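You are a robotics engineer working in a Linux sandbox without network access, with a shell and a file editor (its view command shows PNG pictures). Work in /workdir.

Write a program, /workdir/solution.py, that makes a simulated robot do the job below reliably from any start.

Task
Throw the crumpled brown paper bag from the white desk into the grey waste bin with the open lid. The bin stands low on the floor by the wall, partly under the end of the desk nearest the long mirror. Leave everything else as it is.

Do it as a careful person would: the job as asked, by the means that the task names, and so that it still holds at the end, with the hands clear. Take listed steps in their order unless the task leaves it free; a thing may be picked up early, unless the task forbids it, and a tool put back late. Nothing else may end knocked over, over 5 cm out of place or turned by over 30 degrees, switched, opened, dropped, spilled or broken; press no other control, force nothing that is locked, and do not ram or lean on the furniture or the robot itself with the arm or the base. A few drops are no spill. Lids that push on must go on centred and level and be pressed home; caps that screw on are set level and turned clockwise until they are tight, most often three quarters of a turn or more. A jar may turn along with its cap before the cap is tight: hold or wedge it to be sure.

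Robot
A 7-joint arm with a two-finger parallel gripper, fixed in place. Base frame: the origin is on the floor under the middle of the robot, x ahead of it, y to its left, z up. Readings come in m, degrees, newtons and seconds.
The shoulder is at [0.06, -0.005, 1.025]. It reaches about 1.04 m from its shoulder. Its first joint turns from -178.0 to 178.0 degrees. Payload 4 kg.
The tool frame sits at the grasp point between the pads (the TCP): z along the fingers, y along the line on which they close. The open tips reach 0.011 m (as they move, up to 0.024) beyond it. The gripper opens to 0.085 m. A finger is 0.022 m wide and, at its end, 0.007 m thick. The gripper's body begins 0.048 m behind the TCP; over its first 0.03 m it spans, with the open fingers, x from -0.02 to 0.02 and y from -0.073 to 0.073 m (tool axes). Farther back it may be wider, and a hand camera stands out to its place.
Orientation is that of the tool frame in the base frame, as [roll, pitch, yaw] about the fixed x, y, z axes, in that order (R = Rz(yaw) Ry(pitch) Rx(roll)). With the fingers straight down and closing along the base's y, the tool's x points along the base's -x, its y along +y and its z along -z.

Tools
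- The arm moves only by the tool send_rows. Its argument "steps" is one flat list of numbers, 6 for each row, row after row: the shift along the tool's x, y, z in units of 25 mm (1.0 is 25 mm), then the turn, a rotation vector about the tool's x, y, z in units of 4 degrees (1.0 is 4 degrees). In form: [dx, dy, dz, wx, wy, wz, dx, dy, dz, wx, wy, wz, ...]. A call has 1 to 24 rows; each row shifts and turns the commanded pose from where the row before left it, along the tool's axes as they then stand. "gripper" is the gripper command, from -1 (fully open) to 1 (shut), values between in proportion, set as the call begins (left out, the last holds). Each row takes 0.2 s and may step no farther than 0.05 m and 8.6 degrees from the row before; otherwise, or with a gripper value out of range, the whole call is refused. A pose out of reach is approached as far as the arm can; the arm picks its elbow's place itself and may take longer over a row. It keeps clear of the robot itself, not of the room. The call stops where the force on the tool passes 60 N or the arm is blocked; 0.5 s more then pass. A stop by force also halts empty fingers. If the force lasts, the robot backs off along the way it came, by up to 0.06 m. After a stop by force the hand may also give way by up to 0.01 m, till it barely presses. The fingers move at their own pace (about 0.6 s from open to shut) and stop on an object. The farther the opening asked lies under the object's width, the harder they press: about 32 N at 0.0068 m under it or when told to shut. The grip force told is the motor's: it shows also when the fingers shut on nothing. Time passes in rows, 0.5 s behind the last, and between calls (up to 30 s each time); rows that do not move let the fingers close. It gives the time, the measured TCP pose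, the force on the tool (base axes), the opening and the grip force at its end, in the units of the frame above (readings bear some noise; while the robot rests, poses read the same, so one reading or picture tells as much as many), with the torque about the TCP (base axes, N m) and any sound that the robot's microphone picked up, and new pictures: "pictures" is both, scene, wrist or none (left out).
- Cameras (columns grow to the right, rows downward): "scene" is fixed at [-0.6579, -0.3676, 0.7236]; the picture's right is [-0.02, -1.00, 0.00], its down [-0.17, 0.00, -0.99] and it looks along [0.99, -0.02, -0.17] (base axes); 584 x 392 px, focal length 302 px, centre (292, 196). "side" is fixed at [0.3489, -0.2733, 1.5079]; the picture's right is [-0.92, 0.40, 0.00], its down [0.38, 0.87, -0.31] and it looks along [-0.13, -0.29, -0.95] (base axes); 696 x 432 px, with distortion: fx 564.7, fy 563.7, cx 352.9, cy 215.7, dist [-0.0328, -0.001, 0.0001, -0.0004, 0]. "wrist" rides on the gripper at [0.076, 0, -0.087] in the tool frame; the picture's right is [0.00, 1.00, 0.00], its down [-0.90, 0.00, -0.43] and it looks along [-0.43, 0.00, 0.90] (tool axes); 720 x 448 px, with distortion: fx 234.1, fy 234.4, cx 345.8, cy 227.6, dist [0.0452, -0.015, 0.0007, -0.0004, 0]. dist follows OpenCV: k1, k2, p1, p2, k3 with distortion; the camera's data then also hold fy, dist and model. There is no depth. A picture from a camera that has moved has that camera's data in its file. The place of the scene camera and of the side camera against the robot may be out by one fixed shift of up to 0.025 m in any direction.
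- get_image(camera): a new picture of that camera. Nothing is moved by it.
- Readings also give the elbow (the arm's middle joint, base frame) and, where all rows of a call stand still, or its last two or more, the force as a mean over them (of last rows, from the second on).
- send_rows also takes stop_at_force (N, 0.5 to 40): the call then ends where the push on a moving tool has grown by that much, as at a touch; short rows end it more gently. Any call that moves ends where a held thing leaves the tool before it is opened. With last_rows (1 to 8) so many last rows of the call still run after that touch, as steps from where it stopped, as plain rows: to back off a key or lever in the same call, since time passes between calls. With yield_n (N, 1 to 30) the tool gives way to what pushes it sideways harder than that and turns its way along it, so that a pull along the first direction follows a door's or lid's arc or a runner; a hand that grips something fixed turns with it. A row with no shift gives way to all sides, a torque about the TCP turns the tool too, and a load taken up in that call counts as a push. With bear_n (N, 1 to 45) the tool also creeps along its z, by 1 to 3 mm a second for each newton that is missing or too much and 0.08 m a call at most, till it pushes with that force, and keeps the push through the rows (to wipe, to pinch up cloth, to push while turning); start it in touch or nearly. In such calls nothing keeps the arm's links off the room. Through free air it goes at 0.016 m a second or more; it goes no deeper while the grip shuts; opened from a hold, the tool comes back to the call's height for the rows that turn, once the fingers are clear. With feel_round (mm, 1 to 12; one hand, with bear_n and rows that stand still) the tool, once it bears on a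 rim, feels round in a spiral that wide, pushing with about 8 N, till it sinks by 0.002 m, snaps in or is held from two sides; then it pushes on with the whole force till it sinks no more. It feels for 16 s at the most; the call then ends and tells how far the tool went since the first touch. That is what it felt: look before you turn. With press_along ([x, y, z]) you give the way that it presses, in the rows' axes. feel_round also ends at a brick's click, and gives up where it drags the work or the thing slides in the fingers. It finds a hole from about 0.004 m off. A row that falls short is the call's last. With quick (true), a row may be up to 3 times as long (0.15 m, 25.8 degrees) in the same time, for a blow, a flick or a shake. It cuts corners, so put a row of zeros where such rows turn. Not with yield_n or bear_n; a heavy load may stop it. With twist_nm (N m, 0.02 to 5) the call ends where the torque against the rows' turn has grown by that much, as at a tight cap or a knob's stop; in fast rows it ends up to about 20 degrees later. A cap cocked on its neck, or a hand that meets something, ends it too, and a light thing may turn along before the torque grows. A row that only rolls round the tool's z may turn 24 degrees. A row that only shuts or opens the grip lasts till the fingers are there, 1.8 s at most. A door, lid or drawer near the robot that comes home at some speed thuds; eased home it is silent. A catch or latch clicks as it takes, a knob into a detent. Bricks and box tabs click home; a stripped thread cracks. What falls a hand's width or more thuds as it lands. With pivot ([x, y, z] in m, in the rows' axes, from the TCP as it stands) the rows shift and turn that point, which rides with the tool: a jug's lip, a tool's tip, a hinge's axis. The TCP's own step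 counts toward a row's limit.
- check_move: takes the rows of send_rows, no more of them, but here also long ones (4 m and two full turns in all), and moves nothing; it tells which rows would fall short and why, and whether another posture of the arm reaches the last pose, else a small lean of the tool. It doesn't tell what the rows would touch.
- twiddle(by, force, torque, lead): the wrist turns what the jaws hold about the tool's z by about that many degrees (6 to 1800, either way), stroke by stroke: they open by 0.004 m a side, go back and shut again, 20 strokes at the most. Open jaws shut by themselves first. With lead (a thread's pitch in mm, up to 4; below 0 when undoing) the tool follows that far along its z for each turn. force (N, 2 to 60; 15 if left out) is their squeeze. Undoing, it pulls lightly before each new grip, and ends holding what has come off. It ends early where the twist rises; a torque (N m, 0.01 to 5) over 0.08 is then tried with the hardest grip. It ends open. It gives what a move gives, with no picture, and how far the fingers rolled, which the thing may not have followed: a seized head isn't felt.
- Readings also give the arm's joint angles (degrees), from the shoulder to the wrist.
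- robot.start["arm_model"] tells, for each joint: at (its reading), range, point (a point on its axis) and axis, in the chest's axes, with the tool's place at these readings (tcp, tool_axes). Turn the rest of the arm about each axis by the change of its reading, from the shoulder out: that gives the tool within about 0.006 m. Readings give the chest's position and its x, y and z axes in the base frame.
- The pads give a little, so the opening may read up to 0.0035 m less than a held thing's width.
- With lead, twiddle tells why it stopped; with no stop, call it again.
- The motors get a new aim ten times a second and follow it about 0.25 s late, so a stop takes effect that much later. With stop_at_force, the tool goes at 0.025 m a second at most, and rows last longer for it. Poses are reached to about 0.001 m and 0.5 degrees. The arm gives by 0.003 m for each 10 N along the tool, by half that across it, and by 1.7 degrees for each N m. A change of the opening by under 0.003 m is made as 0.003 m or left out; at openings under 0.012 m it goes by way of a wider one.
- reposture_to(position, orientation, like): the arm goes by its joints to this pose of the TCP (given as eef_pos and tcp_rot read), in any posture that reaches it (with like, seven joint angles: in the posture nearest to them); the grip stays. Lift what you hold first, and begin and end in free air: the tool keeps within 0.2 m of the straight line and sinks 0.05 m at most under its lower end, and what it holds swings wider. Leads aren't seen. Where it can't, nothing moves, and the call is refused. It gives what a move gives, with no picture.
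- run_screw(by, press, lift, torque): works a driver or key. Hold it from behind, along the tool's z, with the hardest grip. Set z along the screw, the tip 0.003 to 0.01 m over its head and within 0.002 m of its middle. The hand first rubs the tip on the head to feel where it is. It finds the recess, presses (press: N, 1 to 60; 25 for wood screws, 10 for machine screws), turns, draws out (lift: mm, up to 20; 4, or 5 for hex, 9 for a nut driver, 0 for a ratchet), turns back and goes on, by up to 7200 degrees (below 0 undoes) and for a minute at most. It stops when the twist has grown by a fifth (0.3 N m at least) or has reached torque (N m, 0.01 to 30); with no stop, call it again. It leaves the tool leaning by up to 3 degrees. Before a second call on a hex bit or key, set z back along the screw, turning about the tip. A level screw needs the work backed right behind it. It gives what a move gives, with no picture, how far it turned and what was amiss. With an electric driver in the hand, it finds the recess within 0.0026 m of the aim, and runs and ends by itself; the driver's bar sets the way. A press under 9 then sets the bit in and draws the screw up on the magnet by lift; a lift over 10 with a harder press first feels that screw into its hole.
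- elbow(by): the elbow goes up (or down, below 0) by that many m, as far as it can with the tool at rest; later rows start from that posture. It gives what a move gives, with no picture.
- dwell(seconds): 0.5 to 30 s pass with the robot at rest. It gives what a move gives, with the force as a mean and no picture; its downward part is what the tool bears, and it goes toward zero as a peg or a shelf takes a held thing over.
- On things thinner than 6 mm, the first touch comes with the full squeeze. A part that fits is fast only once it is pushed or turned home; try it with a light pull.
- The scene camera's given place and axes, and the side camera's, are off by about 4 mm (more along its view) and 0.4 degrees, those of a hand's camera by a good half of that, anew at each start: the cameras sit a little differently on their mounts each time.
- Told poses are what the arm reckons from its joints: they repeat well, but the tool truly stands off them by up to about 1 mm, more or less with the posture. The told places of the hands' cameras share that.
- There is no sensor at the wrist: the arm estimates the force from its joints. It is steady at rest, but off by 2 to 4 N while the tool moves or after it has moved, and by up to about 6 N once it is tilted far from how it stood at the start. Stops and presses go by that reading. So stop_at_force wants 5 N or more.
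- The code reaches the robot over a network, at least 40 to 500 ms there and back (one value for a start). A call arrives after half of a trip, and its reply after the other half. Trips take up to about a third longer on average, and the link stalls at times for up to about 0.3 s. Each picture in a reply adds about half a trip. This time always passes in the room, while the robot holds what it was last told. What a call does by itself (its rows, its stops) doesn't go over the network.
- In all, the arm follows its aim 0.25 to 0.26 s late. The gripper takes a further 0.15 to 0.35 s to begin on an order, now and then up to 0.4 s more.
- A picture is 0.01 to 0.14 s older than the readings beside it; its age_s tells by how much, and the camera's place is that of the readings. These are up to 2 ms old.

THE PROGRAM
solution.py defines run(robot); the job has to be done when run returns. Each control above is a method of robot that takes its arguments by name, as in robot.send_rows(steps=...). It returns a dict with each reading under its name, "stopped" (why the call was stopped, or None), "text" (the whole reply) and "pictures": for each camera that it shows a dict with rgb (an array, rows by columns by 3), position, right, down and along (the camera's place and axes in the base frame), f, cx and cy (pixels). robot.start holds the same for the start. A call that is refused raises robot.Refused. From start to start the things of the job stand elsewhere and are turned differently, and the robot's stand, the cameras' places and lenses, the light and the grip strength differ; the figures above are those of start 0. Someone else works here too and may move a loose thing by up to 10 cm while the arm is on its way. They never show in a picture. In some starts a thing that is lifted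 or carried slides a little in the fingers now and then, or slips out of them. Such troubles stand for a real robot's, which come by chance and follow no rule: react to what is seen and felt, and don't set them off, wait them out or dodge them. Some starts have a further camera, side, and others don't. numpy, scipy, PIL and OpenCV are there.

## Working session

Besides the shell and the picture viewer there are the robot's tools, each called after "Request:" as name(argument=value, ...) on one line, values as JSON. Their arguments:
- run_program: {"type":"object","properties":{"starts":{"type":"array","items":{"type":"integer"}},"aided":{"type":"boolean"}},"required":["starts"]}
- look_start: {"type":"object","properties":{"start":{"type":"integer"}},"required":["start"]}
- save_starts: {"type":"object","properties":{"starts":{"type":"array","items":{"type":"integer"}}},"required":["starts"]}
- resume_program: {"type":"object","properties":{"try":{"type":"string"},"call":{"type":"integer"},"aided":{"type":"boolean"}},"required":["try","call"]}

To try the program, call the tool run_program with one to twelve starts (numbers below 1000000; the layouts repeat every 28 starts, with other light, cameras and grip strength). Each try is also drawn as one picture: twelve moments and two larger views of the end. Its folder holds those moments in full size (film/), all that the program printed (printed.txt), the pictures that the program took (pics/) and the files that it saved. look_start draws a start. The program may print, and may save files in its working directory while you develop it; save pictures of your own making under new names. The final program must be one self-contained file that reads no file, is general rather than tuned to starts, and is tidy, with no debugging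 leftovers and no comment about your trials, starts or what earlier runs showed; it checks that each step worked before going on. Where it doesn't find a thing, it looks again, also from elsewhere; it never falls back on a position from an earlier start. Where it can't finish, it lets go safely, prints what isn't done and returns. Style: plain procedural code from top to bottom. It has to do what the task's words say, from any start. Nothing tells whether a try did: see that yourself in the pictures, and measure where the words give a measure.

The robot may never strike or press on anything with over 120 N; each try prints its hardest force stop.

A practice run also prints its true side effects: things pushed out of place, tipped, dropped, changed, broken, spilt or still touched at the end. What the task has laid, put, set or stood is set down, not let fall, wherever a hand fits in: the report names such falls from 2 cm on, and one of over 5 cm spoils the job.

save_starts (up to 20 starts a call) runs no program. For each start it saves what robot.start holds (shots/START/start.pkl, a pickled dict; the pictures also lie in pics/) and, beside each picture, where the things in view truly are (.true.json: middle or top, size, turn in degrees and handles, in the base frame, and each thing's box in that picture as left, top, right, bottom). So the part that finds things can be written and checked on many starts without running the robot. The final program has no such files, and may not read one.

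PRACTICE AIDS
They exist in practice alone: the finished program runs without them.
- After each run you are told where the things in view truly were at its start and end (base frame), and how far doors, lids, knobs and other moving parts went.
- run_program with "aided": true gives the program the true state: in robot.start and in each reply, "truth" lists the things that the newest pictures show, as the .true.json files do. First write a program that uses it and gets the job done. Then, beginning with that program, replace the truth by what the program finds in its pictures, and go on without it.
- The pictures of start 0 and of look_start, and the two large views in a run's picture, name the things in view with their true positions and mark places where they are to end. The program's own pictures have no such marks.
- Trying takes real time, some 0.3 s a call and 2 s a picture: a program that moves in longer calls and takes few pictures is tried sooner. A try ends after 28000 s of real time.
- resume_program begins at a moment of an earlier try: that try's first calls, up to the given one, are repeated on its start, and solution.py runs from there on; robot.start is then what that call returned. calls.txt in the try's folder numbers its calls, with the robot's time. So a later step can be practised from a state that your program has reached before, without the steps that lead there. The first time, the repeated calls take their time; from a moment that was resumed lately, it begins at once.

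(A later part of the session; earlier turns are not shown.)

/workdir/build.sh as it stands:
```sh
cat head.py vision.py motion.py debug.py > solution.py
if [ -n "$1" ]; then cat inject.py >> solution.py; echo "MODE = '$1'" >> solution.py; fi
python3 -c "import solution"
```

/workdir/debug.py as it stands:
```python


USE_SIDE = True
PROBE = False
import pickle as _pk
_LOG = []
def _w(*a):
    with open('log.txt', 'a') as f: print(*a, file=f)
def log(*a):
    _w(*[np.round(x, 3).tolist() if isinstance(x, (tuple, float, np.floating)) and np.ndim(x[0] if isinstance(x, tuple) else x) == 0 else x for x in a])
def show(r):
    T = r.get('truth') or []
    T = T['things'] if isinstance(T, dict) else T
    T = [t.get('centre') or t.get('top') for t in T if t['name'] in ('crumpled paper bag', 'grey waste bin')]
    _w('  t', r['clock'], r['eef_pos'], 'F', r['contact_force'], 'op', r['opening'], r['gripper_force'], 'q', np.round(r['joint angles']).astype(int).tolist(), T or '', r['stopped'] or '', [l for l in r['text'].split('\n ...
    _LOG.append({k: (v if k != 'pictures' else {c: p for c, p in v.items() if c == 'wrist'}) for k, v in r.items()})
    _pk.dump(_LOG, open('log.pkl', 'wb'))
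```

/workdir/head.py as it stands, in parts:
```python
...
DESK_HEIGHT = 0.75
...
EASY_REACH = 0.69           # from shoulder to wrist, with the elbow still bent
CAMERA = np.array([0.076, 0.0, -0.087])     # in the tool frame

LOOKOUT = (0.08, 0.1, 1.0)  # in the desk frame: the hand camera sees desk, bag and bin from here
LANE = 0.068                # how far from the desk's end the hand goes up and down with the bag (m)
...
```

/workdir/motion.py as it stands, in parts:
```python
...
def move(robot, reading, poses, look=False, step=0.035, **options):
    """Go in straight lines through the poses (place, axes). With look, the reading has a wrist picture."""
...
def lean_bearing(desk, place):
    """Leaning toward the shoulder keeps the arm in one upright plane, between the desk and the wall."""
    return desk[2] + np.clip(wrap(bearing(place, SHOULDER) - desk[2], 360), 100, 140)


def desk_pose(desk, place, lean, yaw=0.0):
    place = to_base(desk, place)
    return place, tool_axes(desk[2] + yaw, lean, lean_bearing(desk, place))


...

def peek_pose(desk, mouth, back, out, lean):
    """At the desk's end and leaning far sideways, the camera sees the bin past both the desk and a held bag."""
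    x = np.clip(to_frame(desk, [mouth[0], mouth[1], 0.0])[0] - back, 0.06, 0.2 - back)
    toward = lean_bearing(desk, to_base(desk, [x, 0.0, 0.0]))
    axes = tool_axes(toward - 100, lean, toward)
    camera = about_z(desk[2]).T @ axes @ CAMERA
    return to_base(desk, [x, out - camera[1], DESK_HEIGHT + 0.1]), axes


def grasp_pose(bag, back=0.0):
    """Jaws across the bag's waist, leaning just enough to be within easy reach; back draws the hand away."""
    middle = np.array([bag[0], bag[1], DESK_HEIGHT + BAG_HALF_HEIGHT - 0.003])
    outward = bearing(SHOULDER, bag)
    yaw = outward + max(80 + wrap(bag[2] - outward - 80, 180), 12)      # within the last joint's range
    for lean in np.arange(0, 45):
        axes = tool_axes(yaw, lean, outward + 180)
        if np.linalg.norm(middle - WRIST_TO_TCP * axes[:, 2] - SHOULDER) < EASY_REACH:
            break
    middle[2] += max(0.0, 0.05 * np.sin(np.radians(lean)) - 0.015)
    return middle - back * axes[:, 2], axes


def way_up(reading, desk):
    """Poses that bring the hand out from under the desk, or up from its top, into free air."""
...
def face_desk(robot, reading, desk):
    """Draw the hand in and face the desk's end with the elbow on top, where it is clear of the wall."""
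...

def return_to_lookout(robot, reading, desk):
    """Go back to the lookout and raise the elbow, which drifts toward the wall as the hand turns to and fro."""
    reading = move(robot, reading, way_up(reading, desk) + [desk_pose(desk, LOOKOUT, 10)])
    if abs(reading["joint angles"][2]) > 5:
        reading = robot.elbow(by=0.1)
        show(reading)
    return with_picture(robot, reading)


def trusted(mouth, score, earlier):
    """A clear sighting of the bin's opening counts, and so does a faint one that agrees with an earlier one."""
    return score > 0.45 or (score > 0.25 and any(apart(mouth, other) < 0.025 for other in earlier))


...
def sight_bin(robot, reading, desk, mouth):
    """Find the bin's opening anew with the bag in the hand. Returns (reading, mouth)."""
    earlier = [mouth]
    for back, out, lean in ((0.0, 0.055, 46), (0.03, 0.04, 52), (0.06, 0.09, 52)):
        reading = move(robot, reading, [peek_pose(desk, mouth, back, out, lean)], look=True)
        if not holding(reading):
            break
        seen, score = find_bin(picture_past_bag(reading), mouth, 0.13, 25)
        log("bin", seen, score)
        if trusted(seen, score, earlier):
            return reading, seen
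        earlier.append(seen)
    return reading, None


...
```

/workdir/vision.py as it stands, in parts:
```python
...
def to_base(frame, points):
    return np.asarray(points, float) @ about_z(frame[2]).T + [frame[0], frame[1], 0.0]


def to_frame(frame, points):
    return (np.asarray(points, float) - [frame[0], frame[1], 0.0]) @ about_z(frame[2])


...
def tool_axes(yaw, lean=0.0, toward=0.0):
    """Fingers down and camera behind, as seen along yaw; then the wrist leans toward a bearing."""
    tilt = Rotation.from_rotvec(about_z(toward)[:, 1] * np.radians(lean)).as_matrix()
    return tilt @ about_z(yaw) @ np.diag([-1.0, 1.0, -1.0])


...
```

```bash
cd /workdir && cp motion.py motion_v1.py && cp head.py head_v1.py && python3 - <<'E'
s=open('motion.py').read()
old=s[s.index('def peek_pose'):s.index('def grasp_pose')]
new='''def peek_pose(desk, mouth, back, lean):
    """Just past the desk's end and leaning far sideways, the camera sees the bin past a held bag."""
    x = np.clip(to_frame(desk, [mouth[0], mouth[1], 0.0])[0] - back, 0.06, 0.2 - back)
    place = to_base(desk, [x, LANE, DESK_HEIGHT + 0.1])
    toward = lean_bearing(desk, place)
    return place, tool_axes(toward - 100, lean, toward)


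'''
s=s.replace(old,new)
s=s.replace("for back, out, lean in ((0.0, 0.055, 46), (0.03, 0.04, 52), (0.06, 0.09, 52)):","for back, lean in ((0.0, 50), (0.03, 55), (0.06, 46)):")
s=s.replace("peek_pose(desk, mouth, back, out, lean)]","peek_pose(desk, mouth, back, lean)]")
open('motion.py','w').write(s)
h=open('head.py').read()
h=h.replace("CAMERA = np.array([0.076, 0.0, -0.087])     # in the tool frame\n","")
open('head.py','w').write(h)
E
grep -n "CAMERA" *.py | grep -v _v1 | head; cat ana.py; cat t5.py; ls runs | tail -30; cat runs/012_start322/log.txt | head -80
```

```text
solution.py:22:CAMERA = np.array([0.076, 0.0, -0.087])     # in the tool frame
solution.py:370:    camera = about_z(desk[2]).T @ axes @ CAMERA
import sys,glob,pickle,re,numpy as np,kin,geo
from scipy.spatial.transform import Rotation as Rot
def tdesk(i):
    T=geo.truth(i%28);th=T['grey waste bin']['yaw']+90
    c=np.array(T['crumpled paper bag']['centre'])+Rot.from_euler('z',th,degrees=True).apply([-0.135,0.155,0])
    return np.array([c[0],c[1],th])
for d in sorted(glob.glob(f'runs/{sys.argv[1]}_start*')):
    i=int(d.split('start')[1]);L=pickle.load(open(d+'/log.pkl','rb'));t=tdesk(i)
    cs=[kin.clear(r['joint angles'],t) for r in L]
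    txt=open(d+'/log.txt').read().split('\n')
    print(i,'n',len(L),'wall %.3f %s'%min(c[0] for c in cs),'desk %.3f %s'%min(c[1] for c,r in zip(cs,L) if not 0.76<r['eef_pos'][2]<0.8),'q3',int(min(r['joint angles'][2] for r in L)),int(max(r['joint angles'][2] for r in L)),'Fmax %.0f'%max(np.linalg.norm(r['contact_force']) for r in L),
      '|',' '.join(l.split()[0]+':'+l.split(' ((')[0].split()[-1] for l in txt if re.match('spot|desk|bin|inbin|held|there|refused',l)),[r['stopped'] for r in L if r['stopped']] or '', 'REACH' if any('reach' in l for l in txt) else '')
import sys,pickle,numpy as np,kin,solution as S
from scipy.spatial.transform import Rotation as Rot
import geo
def tdesk(i):
    T=geo.truth(i%28);th=T['grey waste bin']['yaw']+90
    c=np.array(T['crumpled paper bag']['centre'])+Rot.from_euler('z',th,degrees=True).apply([-0.135,0.155,0])
    return np.array([c[0],c[1],th])
for d in sys.argv[1:]:
    i=int(d.split('start')[1]);t=tdesk(i);print(d)
    for r in pickle.load(open('runs/'+d+'/log.pkl','rb')):
        c=kin.clear(r['joint angles'],t)
        print(r['clock'],np.round(S.to_frame(t,r['eef_pos']),2),np.round(r['joint angles']).astype(int),'wall %.3f %s'%c[0],'desk %.3f %s'%c[1])
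009_start204
009_start205
009_start206
009_start207
009_start208
009_start209
009_start210
009_start211
010_start300
010_start301
010_start302
010_start303
010_start304
010_start305
010_start306
010_start307
011_start309
011_start311
011_start316
011_start319
011_start320
011_start321
011_start322
011_start335
012_start309
012_start316
012_start319
012_start320
012_start322
012_start328
spot [0.216, -0.497, 0.0] 1.111
  t 6.2 [0.2331, -0.2925, 1.0003] F [0.1, 0.8, 2.7] op 0.0853 0.1 q [-57, 7, 3, 108, 0, 65, -120] [[0.348, -0.659, 0.783], [0.467, -0.501, 0.009]]  
spot [0.219, -0.504, 0.0] 1.301
  t 10.8 [0.2997, -0.4041, 0.9999] F [-1.1, 1.2, 1.3] op 0.0853 0.1 q [-56, 18, 4, 95, -2, 58, -119] [[0.348, -0.659, 0.783], [0.467, -0.501, 0.009]]  
desk [0.214, -0.507, 1.0] 0.983
bin [0.462, -0.497, 1.0] 0.589
bag [0.342, -0.654, 3.851]
  t 14.5 [0.3365, -0.6425, 0.9224] F [0.3, 0.6, 0.1] op 0.0853 0.0 q [-66, 58, 4, 35, -3, 81, -108] [[0.348, -0.659, 0.783], [0.467, -0.501, 0.009]]  
bag [0.349, -0.658, 3.758]
  t 16.2 [0.3463, -0.6493, 0.8712] F [-2.2, 0.8, 2.5] op 0.0853 0.1 q [-65, 61, 4, 38, -4, 76, -108] [[0.348, -0.659, 0.783], [0.467, -0.501, 0.009]]  
bag [0.346, -0.657, 5.623]
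  t 17.6 [0.3432, -0.6512, 0.8414] F [-1.0, 0.4, 1.6] op 0.0853 0.0 q [-66, 62, 4, 42, -4, 70, -106] [[0.348, -0.659, 0.783], [0.467, -0.501, 0.009]]  
  t 21.1 [0.3471, -0.659, 0.7877] F [-2.5, 0.0, 7.7] op 0.0857 0.6 q [-65, 66, 4, 43, -4, 65, -106] [[0.347, -0.661, 0.779], [0.467, -0.501, 0.009]]  
jaws 0.006
  t 24.1 [0.3481, -0.6597, 0.7922] F [-1.6, -0.3, 13.1] op 0.0344 17.5 q [-65, 66, 4, 42, -4, 65, -106] [[0.347, -0.662, 0.778], [0.467, -0.501, 0.009]]  
  t 25.9 [0.3426, -0.6497, 0.8414] F [-0.9, -0.6, 1.6] op 0.0204 21.6 q [-65, 62, 5, 40, -5, 72, -106] [[0.342, -0.651, 0.823], [0.467, -0.501, 0.009]]  
held True
  t 28.8 [0.4146, -0.4652, 0.8504] F [-2.7, -2.4, 1.3] op 0.0189 18.2 q [-49, 37, 4, 123, -1, -26, -103] [[0.42, -0.477, 0.836], [0.467, -0.501, 0.009]]  
true score 0.602
bin [0.462, -0.501, 1.0] 0.0
  t 30.6 [0.3838, -0.4893, 0.8507] F [-3.0, -0.8, 1.3] op 0.0189 17.0 q [-54, 40, 4, 127, 2, -39, -104] [[0.39, -0.503, 0.838], [0.467, -0.501, 0.009]]  
true score 0.638
bin [0.46, -0.503, 1.0] 0.0
  t 32.3 [0.3534, -0.4455, 0.85] F [-1.0, -0.6, 0.1] op 0.0168 21.5 q [-51, 38, 5, 136, -4, -47, -103] [[0.358, -0.459, 0.837], [0.467, -0.501, 0.009]]  
true score 0.683
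bin [0.46, -0.499, 0.0] 0.0
there False
  t 35.9 [0.3434, -0.6514, 0.8419] F [-1.4, 1.2, -1.0] op 0.0164 20.8 q [-65, 62, 4, 42, -4, 70, -106] [[0.343, -0.653, 0.821], [0.467, -0.501, 0.009]]  
  t 39.2 [0.346, -0.6569, 0.8002] F [-1.6, -0.8, 5.4] op 0.0164 21.0 q [-65, 65, 4, 43, -4, 66, -106] [[0.346, -0.658, 0.781], [0.467, -0.501, 0.009]] stopped in row 12: the force on the tool changed by as much as was asked; the commanded pose now lies on the row's line, as far along as the tool got 
  t 41.0 [0.3458, -0.6555, 0.7991] F [-0.3, -0.9, 2.7] op 0.0853 0.0 q [-65, 65, 4, 42, -4, 67, -106] [[0.346, -0.657, 0.781], [0.467, -0.501, 0.009]]  
  t 44.6 [0.2935, -0.4063, 1.0005] F [-0.7, 1.3, 1.9] op 0.0853 0.1 q [-55, 17, 6, 96, -2, 57, -116] [[0.345, -0.657, 0.781], [0.467, -0.501, 0.009]]  
  t 45.8 [0.2935, -0.4065, 1.0001] F [-1.0, 1.4, 1.7] op 0.0853 0.2 q [-56, 17, 6, 96, -3, 57, -116] [[0.345, -0.657, 0.781], [0.467, -0.501, 0.009]]  ['out of reach, approached as far as the arm can: row 1']
bin [0.462, -0.497, 0.0] 0.643
bag [0.343, -0.649, 6.998]
  t 49.4 [0.3378, -0.64, 0.9215] F [-1.0, 0.1, 3.2] op 0.0853 0.1 q [-65, 59, 7, 33, -6, 84, -104] [[0.345, -0.657, 0.781], [0.467, -0.501, 0.009]]  
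bag [0.346, -0.654, 8.339]
  t 51.1 [0.342, -0.6474, 0.8718] F [-0.3, 1.0, -0.6] op 0.0853 0.0 q [-65, 61, 5, 38, -4, 76, -104] [[0.345, -0.657, 0.781], [0.467, -0.501, 0.009]]  
bag [0.347, -0.654, 8.391]
  t 53.1 [0.3448, -0.6488, 0.8431] F [-0.4, 1.3, 1.4] op 0.0853 0.1 q [-65, 62, 5, 42, -4, 71, -103] [[0.345, -0.657, 0.781], [0.467, -0.501, 0.009]]  
  t 57.6 [0.3465, -0.6524, 0.7808] F [-1.3, 0.0, 2.2] op 0.0853 0.0 q [-65, 66, 5, 43, -5, 65, -103] [[0.345, -0.656, 0.781], [0.467, -0.501, 0.009]]  
jaws 0.018
  t 60.5 [0.3474, -0.6527, 0.7828] F [-0.5, -1.5, 5.6] op 0.0265 19.5 q [-65, 66, 5, 45, -5, 64, -103] [[0.345, -0.652, 0.779], [0.467, -0.501, 0.009]]  
  t 62.4 [0.3434, -0.6467, 0.8509] F [-0.6, -1.2, 1.2] op 0.0231 20.0 q [-65, 61, 6, 42, -6, 71, -103] [[0.341, -0.647, 0.846], [0.467, -0.501, 0.009]]  
held True
  t 65.2 [0.4144, -0.4667, 0.8495] F [-2.3, -1.9, -0.6] op 0.0221 21.0 q [-49, 37, 3, 122, -3, -25, -101] [[0.413, -0.47, 0.845], [0.467, -0.501, 0.009]]  
true score 0.448
bin [0.46, -0.501, 0.0] 0.0
  t 66.9 [0.3844, -0.4892, 0.8496] F [-0.2, -0.2, 0.7] op 0.0216 20.9 q [-55, 40, 2, 127, 0, -39, -102] [[0.383, -0.493, 0.845], [0.467, -0.501, 0.009]]  
true score 0.63
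bin [0.46, -0.501, 0.0] 0.0
  t 68.7 [0.3539, -0.4455, 0.8498] F [-1.0, 1.4, 1.5] op 0.0216 20.9 q [-52, 38, 3, 136, -5, -47, -101] [[0.352, -0.449, 0.846], [0.467, -0.501, 0.009]]  
true score 0.555
bin [0.46, -0.499, -1.0] 0.0
there False
  t 72.3 [0.3438, -0.6478, 0.8415] F [-1.1, 2.0, 1.9] op 0.0216 20.5 q [-66, 61, 4, 43, -4, 70, -104] [[0.342, -0.647, 0.836], [0.467, -0.501, 0.009]]  
  t 75.6 [0.3466, -0.6541, 0.7847] F [-1.8, 0.1, 4.0] op 0.0216 21.2 q [-65, 66, 4, 44, -4, 64, -104] [[0.344, -0.654, 0.78], [0.467, -0.501, 0.009]]  
  t 77.2 [0.3463, -0.6534, 0.7821] F [-1.7, 0.0, -0.1] op 0.0848 0.0 q [-65, 66, 4, 43, -4, 65, -103] [[0.343, -0.647, 0.78], [0.467, -0.501, 0.009]]  
  t 80.9 [0.2931, -0.405, 0.9996] F [-0.6, -0.7, 0.5] op 0.0848 0.0 q [-57, 17, 4, 96, -1, 57, -118] [[0.343, -0.647, 0.78], [0.467, -0.501, 0.009]]  
bin [0.462, -0.497, 1.0] 0.627
bag [0.338, -0.638, 10.962]
  t 84.5 [0.3377, -0.6343, 0.9207] F [0.8, 0.2, 1.7] op 0.0848 0.1 q [-65, 60, 6, 30, -5, 88, -101] [[0.343, -0.647, 0.78], [0.467, -0.501, 0.009]]  
bag [0.342, -0.644, 12.266]
  t 86.2 [0.3397, -0.6372, 0.8722] F [-1.9, 0.8, 2.4] op 0.0853 0.1 q [-66, 60, 3, 39, -3, 77, -100] [[0.343, -0.647, 0.78], [0.467, -0.501, 0.009]]  
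bag [0.344, -0.643, 12.03]
  t 87.5 [0.3434, -0.641, 0.8444] F [-1.3, 1.3, 2.1] op 0.0853 0.0 q [-65, 63, 3, 39, -3, 75, -100] [[0.343, -0.647, 0.78], [0.467, -0.501, 0.009]]  
  t 91.2 [0.3435, -0.6426, 0.7796] F [-0.2, -0.2, 3.3] op 0.0848 0.1 q [-65, 68, 4, 40, -4, 70, -100] [[0.343, -0.647, 0.78], [0.467, -0.501, 0.009]]  
jaws 0.019
  t 93.7 [0.3435, -0.6427, 0.7806] F [-0.9, -0.5, 4.6] op 0.0252 21.4 q [-65, 67, 4, 41, -4, 69, -100] [[0.341, -0.642, 0.78], [0.467, -0.501, 0.009]]  
  t 96.1 [0.3427, -0.6398, 0.8509] F [-1.8, -0.7, 1.8] op 0.0229 20.3 q [-65, 63, 4, 38, -4, 77, -100] [[0.34, -0.639, 0.85], [0.467, -0.501, 0.009]]  
held True
  t 99.1 [0.4132, -0.4651, 0.8501] F [-2.8, -0.7, 3.0] op 0.0225 20.1 q [-52, 37, 0, 123, -5, -26, -98] [[0.41, -0.466, 0.848], [0.467, -0.501, 0.009]]  
true score 0.454
bin [0.46, -0.501, -2.0] 0.454
INJECT slip at [0.4132, -0.4656, 0.8512]
  t 103.1 [0.4132, -0.4656, 0.8513] F [-2.9, -1.7, 3.0] op 0.0 19.0 q [-52, 37, 0, 123, -5, -26, -98] [[0.373, -0.231, 0.034], [0.467, -0.501, 0.009]] held thing left 
there False
  t 105.5 [0.4132, -0.4656, 0.8513] F [-2.9, -1.7, 3.0] op 0.0848 0.1 q [-52, 37, 0, 123, -5, -26, -98] [[0.373, -0.231, 0.034], [0.467, -0.501, 0.009]]  
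  t 108.8 [0.2915, -0.4056, 0.9992] F [-0.5, 0.7, 2.4] op 0.0848 0.1 q [-47, 17, 18, 96, -7, 58, -112] [[0.373, -0.231, 0.034], [0.467, -0.501, 0.009]]  
  t 110.0 [0.2915, -0.4057, 0.9991] F [-0.4, 0.7, 2.4] op 0.0848 0.1 q [-47, 17, 18, 96, -7, 58, -112] [[0.373, -0.231, 0.034], [0.467, -0.501, 0.009]]  ['out of reach, approached as far as the arm can: row 1']
bin [0.462, -0.497, 0.0] 0.63
```

```bash
cd /workdir && python3 - <<'E'
s=open('motion.py').read()
old=s[s.index('def return_to_lookout'):s.index('def trusted')]
new='''def return_to_lookout(robot, reading, desk):
    """Go back to the lookout. The elbow drifts toward the wall as the hand turns to and fro, so set it right."""
    lookout = desk_pose(desk, LOOKOUT, 10)
    reading = move(robot, reading, way_up(reading, desk) + [lookout], look=True)
    if abs(reading["joint angles"][2]) > 8:
        reading = move(robot, face_desk(robot, reading, desk), [lookout], look=True)
    return reading


'''
s=s.replace(old,new)
open('motion.py','w').write(s)
E
sh build.sh hard && echo ok
```

```text
ok
```

Request:
run_program(starts=[322,319,309,316,320,328], aided=true)

```text
start 322: the program ran to its end; ended at 126 s after 48 calls; force stops 0; side effects: none; picture: runs/013_start322/film.png
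truly, at the start (base frame, m): crumpled paper bag middle [0.348, -0.659, 0.783]; grey waste bin top [0.467, -0.501, 0.009], turned -90.0 degrees
truly, at the end (base frame, m): crumpled paper bag middle [0.516, -0.508, 0.066]; grey waste bin top [0.467, -0.501, 0.009], turned -90.0 degrees; black ballpoint pen middle [0.597, -0.57, 0.968], turned -90.0 degrees; orange pencil middle [0.602, -0.553, 0.995], turned -90.0 degrees; green game counter middle [0.562, -0.628, 0.95], turned -128.0 degrees; red game counter middle [0.57, -0.636, 0.914], turned -89.0 degrees; pink game counter middle [0.572, -0.629, 0.938], turned -82.0 degrees; pink game counter middle [0.579, -0.627, 0.924], turned -83.0 degrees; blue ballpoint pen middle [0.598, -0.584, 0.974], turned -90.0 degrees; orange game counter middle [0.583, -0.629, 0.907], turned -90.0 degrees; yellow game counter middle [0.567, -0.64, 0.93], turned -88.0 degrees; pen cup middle [0.62, -0.573, 0.954], turned -90.0 degrees; yellow game counter middle [0.584, -0.623, 0.946], turned -82.0 degrees; yellow highlighter middle [0.62, -0.557, 0.979], turned -90.0 degrees; green game counter middle [0.59, -0.626, 0.934], turned -83.0 degrees; purple game counter middle [0.566, -0.647, 0.943], turned -77.0 degrees
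truly, parts that move: bin lid turns from 0 (shut) to 92 (open) degrees: 92 at the start, 92 to 92 on the way, 92 at the end; bin button slides from 0 (shut) to 5 (open) mm: -0 at the start, -0 to -0 on the way, -0 at the end
Done: the bag lies in the bin.

start 319: the program ran to its end; ended at 116 s after 51 calls; force stops 0; side effects: none; picture: runs/013_start319/film.png
truly, at the start (base frame, m): crumpled paper bag middle [0.298, -0.659, 0.783]; grey waste bin top [0.406, -0.501, 0.009], turned -90.0 degrees
truly, at the end (base frame, m): crumpled paper bag middle [0.433, -0.491, 0.052]; grey waste bin top [0.406, -0.501, 0.009], turned -90.0 degrees; black ballpoint pen middle [0.547, -0.57, 0.968], turned -90.0 degrees; orange pencil middle [0.552, -0.553, 0.995], turned -90.0 degrees; red game counter middle [0.52, -0.636, 0.914], turned -89.0 degrees; blue ballpoint pen middle [0.548, -0.584, 0.974], turned -90.0 degrees; orange game counter middle [0.533, -0.629, 0.907], turned -90.0 degrees; yellow game counter middle [0.517, -0.64, 0.93], turned -88.0 degrees; pen cup middle [0.57, -0.573, 0.954], turned -90.0 degrees; yellow game counter middle [0.523, -0.652, 0.919], turned -89.0 degrees; clear plastic cup middle [0.533, -0.641, 0.95], turned -90.0 degrees; black ballpoint pen middle [0.536, -0.638, 0.788], turned -91.0 degrees; purple game counter middle [0.533, -0.654, 0.907], turned -89.0 degrees; black ballpoint pen middle [0.564, -0.597, 0.979], turned -90.0 degrees; red ballpoint pen middle [0.555, -0.635, 0.788], turned -86.0 degrees; crayon box middle [0.541, -0.645, 0.769], turned -88.0 degrees
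truly, parts that move: lower pink drawer slides from 0 (shut) to 90 (open) mm: 0 at the start, 0 to 0 on the way, 0 at the end; upper pink drawer slides from 0 (shut) to 90 (open) mm: 0 at the start, 0 to 0 on the way, 0 at the end; bin lid turns from 0 (shut) to 92 (open) degrees: 92 at the start, 92 to 92 on the way, 92 at the end; bin button slides from 0 (shut) to 5 (open) mm: -0 at the start, -0 to -0 on the way, -0 at the end
Done: the bag lies in the bin.

start 309: the program ran to its end; ended at 107 s after 48 calls; force stops 0; side effects: none; picture: runs/013_start309/film.png
truly, at the start (base frame, m): crumpled paper bag middle [0.398, -0.659, 0.783]; grey waste bin top [0.366, -0.501, 0.009], turned -90.0 degrees; green game counter middle [0.612, -0.628, 0.95], turned -128.0 degrees; black ballpoint pen middle [0.647, -0.57, 0.968], turned -90.0 degrees; orange pencil middle [0.652, -0.553, 0.995], turned -90.0 degrees; pink game counter middle [0.622, -0.629, 0.938], turned -82.0 degrees; yellow game counter middle [0.617, -0.64, 0.93], turned -88.0 degrees; blue ballpoint pen middle [0.648, -0.584, 0.974], turned -90.0 degrees; purple game counter middle [0.616, -0.647, 0.943], turned -77.0 degrees; red game counter middle [0.62, -0.636, 0.914], turned -89.0 degrees; pink game counter middle [0.629, -0.627, 0.924], turned -83.0 degrees; yellow game counter middle [0.634, -0.623, 0.946], turned -82.0 degrees; orange game counter middle [0.633, -0.629, 0.907], turned -90.0 degrees; yellow game counter middle [0.622, -0.652, 0.919], turned -89.0 degrees; green game counter middle [0.64, -0.626, 0.934], turned -83.0 degrees; clear plastic cup middle [0.633, -0.642, 0.95], turned -90.0 degrees
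truly, at the end (base frame, m): crumpled paper bag middle [0.326, -0.504, 0.042]; grey waste bin top [0.366, -0.501, 0.009], turned -90.0 degrees; green game counter middle [0.612, -0.628, 0.95], turned -128.0 degrees; black ballpoint pen middle [0.647, -0.57, 0.968], turned -90.0 degrees; red game counter middle [0.62, -0.636, 0.914], turned -89.0 degrees; pink game counter middle [0.622, -0.629, 0.938], turned -82.0 degrees; yellow game counter middle [0.617, -0.64, 0.93], turned -88.0 degrees; pink game counter middle [0.629, -0.627, 0.924], turned -83.0 degrees; orange pencil middle [0.652, -0.553, 0.995], turned -90.0 degrees; orange game counter middle [0.633, -0.629, 0.907], turned -90.0 degrees; blue ballpoint pen middle [0.648, -0.584, 0.974], turned -90.0 degrees; purple game counter middle [0.616, -0.647, 0.943], turned -77.0 degrees; yellow game counter middle [0.634, -0.623, 0.946], turned -82.0 degrees; green game counter middle [0.64, -0.626, 0.934], turned -83.0 degrees; pen cup middle [0.67, -0.573, 0.954], turned -90.0 degrees; orange game counter middle [0.643, -0.632, 0.918], turned -87.0 degrees
truly, parts that move: bin lid turns from 0 (shut) to 92 (open) degrees: 92 at the start, 92 to 92 on the way, 92 at the end; bin button slides from 0 (shut) to 5 (open) mm: -0 at the start, -0 to -0 on the way, -0 at the end
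Done: the bag lies in the bin.

start 316: the program ran to its end; ended at 133 s after 51 calls; force stops 0; side effects: paper bag on the floor; picture: runs/013_start316/film.png
truly, at the start (base frame, m): crumpled paper bag middle [0.782, -0.078, 0.783]; grey waste bin top [0.678, 0.04, 0.009], turned -45.0 degrees
truly, at the end (base frame, m): crumpled paper bag middle [0.21, 0.229, 0.04]; grey waste bin top [0.678, 0.04, 0.009], turned -45.0 degrees; black ballpoint pen middle [0.895, 0.161, 0.968], turned -45.0 degrees; green game counter middle [0.913, 0.095, 0.95], turned -83.0 degrees; red game counter middle [0.924, 0.095, 0.914], turned -44.0 degrees; pink game counter middle [0.92, 0.101, 0.938], turned -37.0 degrees; orange pencil middle [0.888, 0.176, 0.995], turned -45.0 degrees; pink game counter middle [0.924, 0.107, 0.924], turned -38.0 degrees; yellow game counter middle [0.924, 0.09, 0.93], turned -43.0 degrees; orange game counter middle [0.928, 0.109, 0.907], turned -45.0 degrees; blue ballpoint pen middle [0.907, 0.151, 0.974], turned -45.0 degrees; yellow game counter middle [0.925, 0.114, 0.946], turned -37.0 degrees; purple game counter middle [0.929, 0.085, 0.943], turned -32.0 degrees; pen cup middle [0.914, 0.175, 0.954], turned -45.0 degrees; green game counter middle [0.931, 0.116, 0.934], turned -38.0 degrees; yellow game counter middle [0.937, 0.085, 0.919], turned -44.0 degrees
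truly, parts that move: bin lid turns from 0 (shut) to 92 (open) degrees: 92 at the start, 92 to 92 on the way, 92 at the end; bin button slides from 0 (shut) to 5 (open) mm: -0 at the start, -0 to -0 on the way, -0 at the end
Not done: the bag is to be seen neither on the desk nor in the bin.

start 320: the program ran to its end; ended at 114 s after 48 calls; force stops 0; side effects: none; picture: runs/013_start320/film.png
truly, at the start (base frame, m): crumpled paper bag middle [0.398, -0.659, 0.783]; grey waste bin top [0.511, -0.501, 0.009], turned -90.0 degrees
truly, at the end (base frame, m): crumpled paper bag middle [0.495, -0.492, 0.042]; grey waste bin top [0.511, -0.501, 0.009], turned -90.0 degrees; black ballpoint pen middle [0.647, -0.57, 0.968], turned -90.0 degrees; green game counter middle [0.612, -0.628, 0.95], turned -128.0 degrees; orange pencil middle [0.652, -0.553, 0.995], turned -90.0 degrees; red game counter middle [0.62, -0.636, 0.914], turned -89.0 degrees; pink game counter middle [0.622, -0.629, 0.938], turned -82.0 degrees; pink game counter middle [0.629, -0.627, 0.924], turned -83.0 degrees; blue ballpoint pen middle [0.648, -0.584, 0.974], turned -90.0 degrees; orange game counter middle [0.633, -0.629, 0.907], turned -90.0 degrees; yellow game counter middle [0.617, -0.64, 0.93], turned -88.0 degrees; pen cup middle [0.67, -0.573, 0.954], turned -90.0 degrees; yellow game counter middle [0.634, -0.623, 0.946], turned -82.0 degrees; yellow highlighter middle [0.67, -0.557, 0.979], turned -90.0 degrees; purple game counter middle [0.616, -0.647, 0.943], turned -77.0 degrees; green game counter middle [0.64, -0.626, 0.934], turned -83.0 degrees
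truly, parts that move: bin lid turns from 0 (shut) to 92 (open) degrees: 92 at the start, 92 to 92 on the way, 92 at the end; bin button slides from 0 (shut) to 5 (open) mm: -0 at the start, -0 to -0 on the way, -0 at the end
Done: the bag lies in the bin.

start 328: the program ran to its end; ended at 119 s after 51 calls; force stops 0; side effects: none; picture: runs/013_start328/film.png
truly, at the start (base frame, m): crumpled paper bag middle [0.298, -0.659, 0.783]; grey waste bin top [0.326, -0.501, 0.009], turned -90.0 degrees; orange pencil middle [0.552, -0.553, 0.995], turned -90.0 degrees
truly, at the end (base frame, m): crumpled paper bag middle [0.262, -0.53, 0.083]; grey waste bin top [0.326, -0.501, 0.009], turned -90.0 degrees; black ballpoint pen middle [0.547, -0.57, 0.968], turned -90.0 degrees; orange pencil middle [0.552, -0.553, 0.995], turned -90.0 degrees; red game counter middle [0.52, -0.636, 0.914], turned -89.0 degrees; blue ballpoint pen middle [0.548, -0.584, 0.974], turned -90.0 degrees; pen cup middle [0.57, -0.573, 0.954], turned -90.0 degrees; yellow highlighter middle [0.571, -0.557, 0.979], turned -90.0 degrees; yellow game counter middle [0.523, -0.652, 0.919], turned -89.0 degrees; clear plastic cup middle [0.533, -0.641, 0.95], turned -90.0 degrees; black ballpoint pen middle [0.536, -0.638, 0.788], turned -91.0 degrees; purple game counter middle [0.533, -0.654, 0.907], turned -89.0 degrees; black ballpoint pen middle [0.564, -0.597, 0.979], turned -90.0 degrees; red ballpoint pen middle [0.555, -0.635, 0.788], turned -86.0 degrees; crayon box middle [0.541, -0.645, 0.769], turned -88.0 degrees; yellow pencil middle [0.595, -0.579, 0.986], turned -90.0 degrees
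truly, parts that move: lower pink drawer slides from 0 (shut) to 90 (open) mm: 0 at the start, 0 to 0 on the way, 0 at the end; upper pink drawer slides from 0 (shut) to 90 (open) mm: 0 at the start, 0 to 0 on the way, 0 at the end; bin lid turns from 0 (shut) to 92 (open) degrees: 92 at the start, 92 to 92 on the way, 92 at the end; bin button slides from 0 (shut) to 5 (open) mm: -0 at the start, -0 to -0 on the way, -0 at the end
Done: the bag lies in the bin.
```

View /workdir/runs/013_start316/film.png

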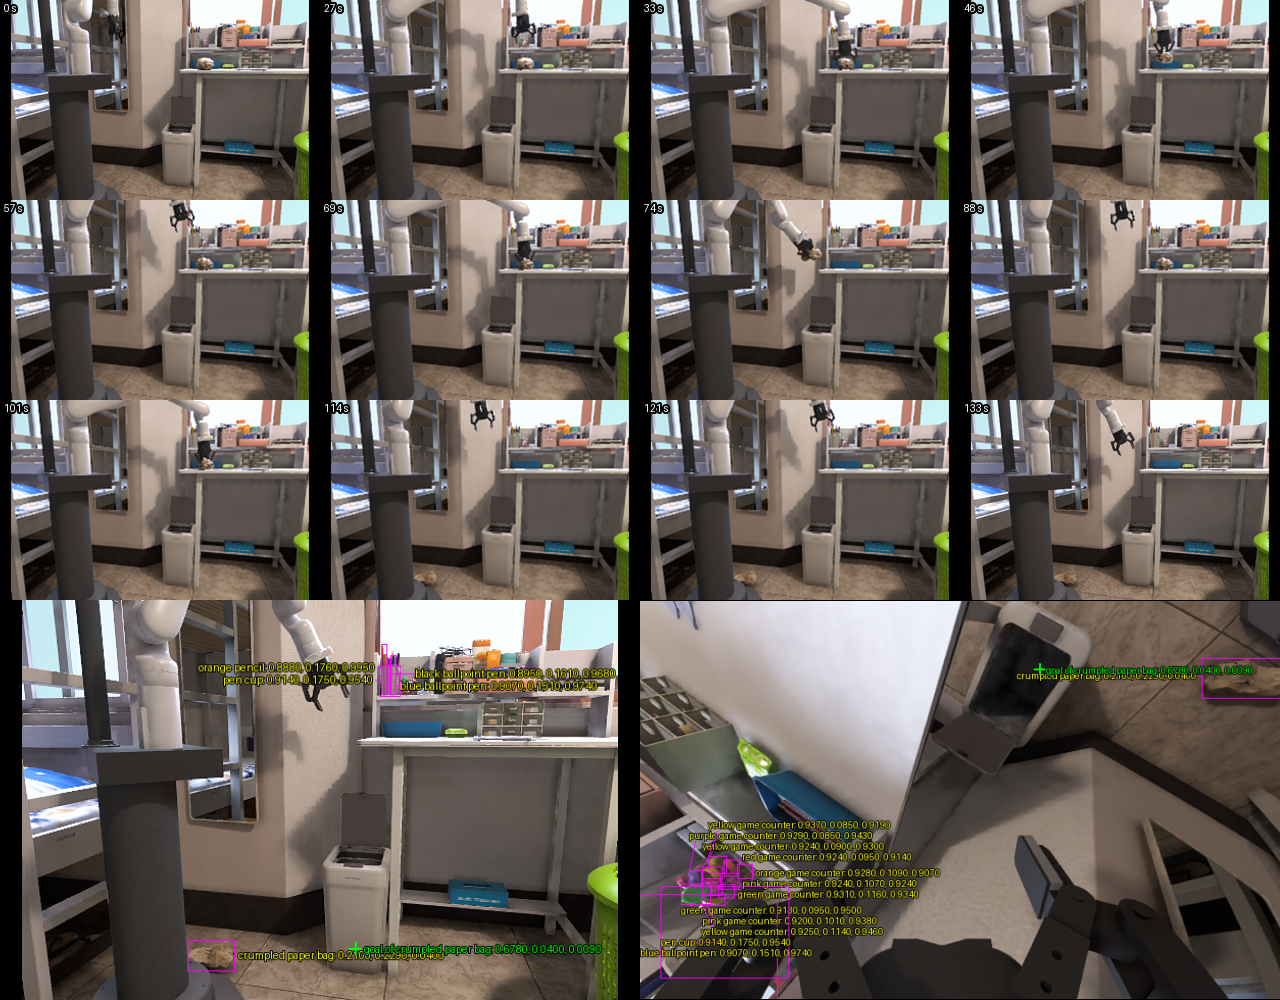

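```bash
cd /workdir && python3 ana.py 013; for d in runs/013_*; do echo $d; grep "true score" $d/log.txt | tr '\n' ' '; echo; done; grep -A6 -B4 INJECT runs/013_start316/log.txt; cat runs/013_start316/calls.txt | sed -n 30,45p | cut -c1-200
```

```text
309 n 44 wall 0.152 box desk 0.078 hand q3 0 25 Fmax 13 | spot:1.633 spot:1.291 desk:0.978 bin:0.685 held:True bin:0.0 bin:0.0 bin:0.0 there:False bin:0.696 held:True bin:0.0 bin:0.0 bin:0.0 there:False bin:0.683 held:True bin:0.657 there:False bin:0.701 inbin:0.011 ["stopped in row 13: the force on the tool changed by as much as was asked; the commanded pose now lies on the row's line, as far along as the tool got", 'held thing left'] 
316 n 47 wall 0.149 box desk 0.030 hand q3 -5 21 Fmax 11 | spot:0.641 spot:1.168 desk:0.918 bin:0.593 held:True bin:0.0 bin:0.0 bin:0.0 there:False bin:0.584 held:True bin:0.0 bin:0.0 bin:0.0 there:False bin:0.594 held:True bin:0.567 there:False bin:0.6 inbin:0.0 inbin:0.0 ["stopped in row 13: the force on the tool changed by as much as was asked; the commanded pose now lies on the row's line, as far along as the tool got", 'held thing left'] 
319 n 46 wall 0.079 elbow desk 0.076 hand q3 -8 22 Fmax 11 | spot:0.809 spot:1.289 desk:0.967 bin:0.655 held:True bin:0.0 bin:0.0 bin:0.0 there:False bin:0.664 held:True bin:0.0 bin:0.0 bin:0.0 there:False bin:0.659 held:True bin:0.587 there:False bin:0.654 inbin:0.011 ["stopped in row 13: the force on the tool changed by as much as was asked; the commanded pose now lies on the row's line, as far along as the tool got", 'held thing left'] 
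320 n 44 wall 0.095 box desk 0.066 hand q3 -5 18 Fmax 8 | spot:1.564 spot:1.294 desk:0.98 bin:0.615 held:True bin:0.0 bin:0.0 bin:0.0 there:False bin:0.619 held:True bin:0.0 bin:0.0 bin:0.0 there:False bin:0.613 held:True bin:0.548 there:False bin:0.639 inbin:0.011 ["stopped in row 12: the force on the tool changed by as much as was asked; the commanded pose now lies on the row's line, as far along as the tool got", 'held thing left'] 
322 n 44 wall 0.084 elbow desk 0.072 hand q3 -7 23 Fmax 13 | spot:1.111 spot:1.297 desk:0.983 bin:0.603 held:True bin:0.0 bin:0.0 bin:0.0 there:False bin:0.628 held:True bin:0.0 bin:0.0 bin:0.0 there:False bin:0.638 held:True bin:0.456 there:False bin:0.598 inbin:0.014 ["stopped in row 12: the force on the tool changed by as much as was asked; the commanded pose now lies on the row's line, as far along as the tool got", 'held thing left'] 
328 n 46 wall 0.102 box desk 0.084 hand q3 -5 24 Fmax 12 | spot:0.95 spot:1.314 desk:0.969 bin:0.572 held:True bin:0.0 bin:0.0 bin:0.0 there:False bin:0.59 held:True bin:0.0 bin:0.0 bin:0.0 there:False bin:0.601 held:True bin:0.612 there:False bin:0.573 inbin:0.008 ["stopped in row 12: the force on the tool changed by as much as was asked; the commanded pose now lies on the row's line, as far along as the tool got", 'held thing left'] 
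runs/013_start309
true score 0.666 true score 0.644 true score 0.497 true score 0.68 true score 0.647 true score 0.484 true score 0.657 
runs/013_start316
true score 0.558 true score 0.588 true score 0.538 true score 0.559 true score 0.557 true score 0.554 true score 0.567 
runs/013_start319
true score 0.528 true score 0.471 true score 0.423 true score 0.596 true score 0.683 true score 0.472 true score 0.587 
runs/013_start320
true score 0.622 true score 0.63 true score 0.453 true score 0.526 true score 0.608 true score 0.396 true score 0.548 
runs/013_start322
true score 0.655 true score 0.691 true score 0.5 true score 0.554 true score 0.656 true score 0.401 true score 0.456 
runs/013_start328
true score 0.605 true score 0.556 true score 0.428 true score 0.608 true score 0.583 true score 0.427 true score 0.612 
held True
  t 105.8 [0.6346, 0.0809, 0.85] F [-1.3, -0.9, 0.3] op 0.0204 23.0 q [20, 39, 13, 127, 4, -36, -112] [[0.638, 0.088, 0.847], [0.678, 0.04, 0.009]]  
true score 0.567
bin [0.68, 0.036, 44.5] 0.567
INJECT slip at [0.635, 0.0808, 0.8504]
  t 109.3 [0.635, 0.0808, 0.8504] F [-1.5, -0.8, 0.6] op 0.0 21.6 q [20, 39, 13, 127, 4, -35, -112] [[0.21, 0.229, 0.04], [0.678, 0.04, 0.009]] held thing left 
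there False
  t 111.2 [0.635, 0.0808, 0.8504] F [-1.4, -0.8, 0.7] op 0.0852 0.1 q [20, 39, 13, 127, 4, -35, -112] [[0.21, 0.229, 0.04], [0.678, 0.04, 0.009]]  
  t 114.4 [0.5694, 0.061, 1.0008] F [-0.2, -1.0, 0.0] op 0.0852 0.0 q [22, 24, 22, 88, -10, 61, -132] [[0.21, 0.229, 0.04], [0.678, 0.04, 0.009]]  
  t 116.3 [0.3971, 0.0406, 0.9997] F [0.8, -2.1, 0.1] op 0.0852 0.0 q [8, 7, 1, 108, 0, 65, -141] [[0.21, 0.229, 0.04], [0.678, 0.04, 0.009]]  
  t 118.4 [0.5701, 0.0603, 0.9996] F [-0.6, -1.1, 0.2] op 0.0852 0.0 q [9, 23, 3, 87, -1, 60, -140] [[0.21, 0.229, 0.04], [0.678, 0.04, 0.009]]  
30 88.2 s send_rows
31 90.5 s send_rows
32 92.8 s send_rows
33 94.2 s send_rows
34 95.4 s send_rows
35 98.7 s send_rows
36 101.4 s send_rows
37 103.0 s send_rows
38 105.8 s send_rows
39 107.7 s send_rows
40 109.3 s send_rows
41 109.5 s get_image
42 111.2 s send_rows
43 114.4 s send_rows
44 116.3 s reposture_to
45 116.5 s get_image
```

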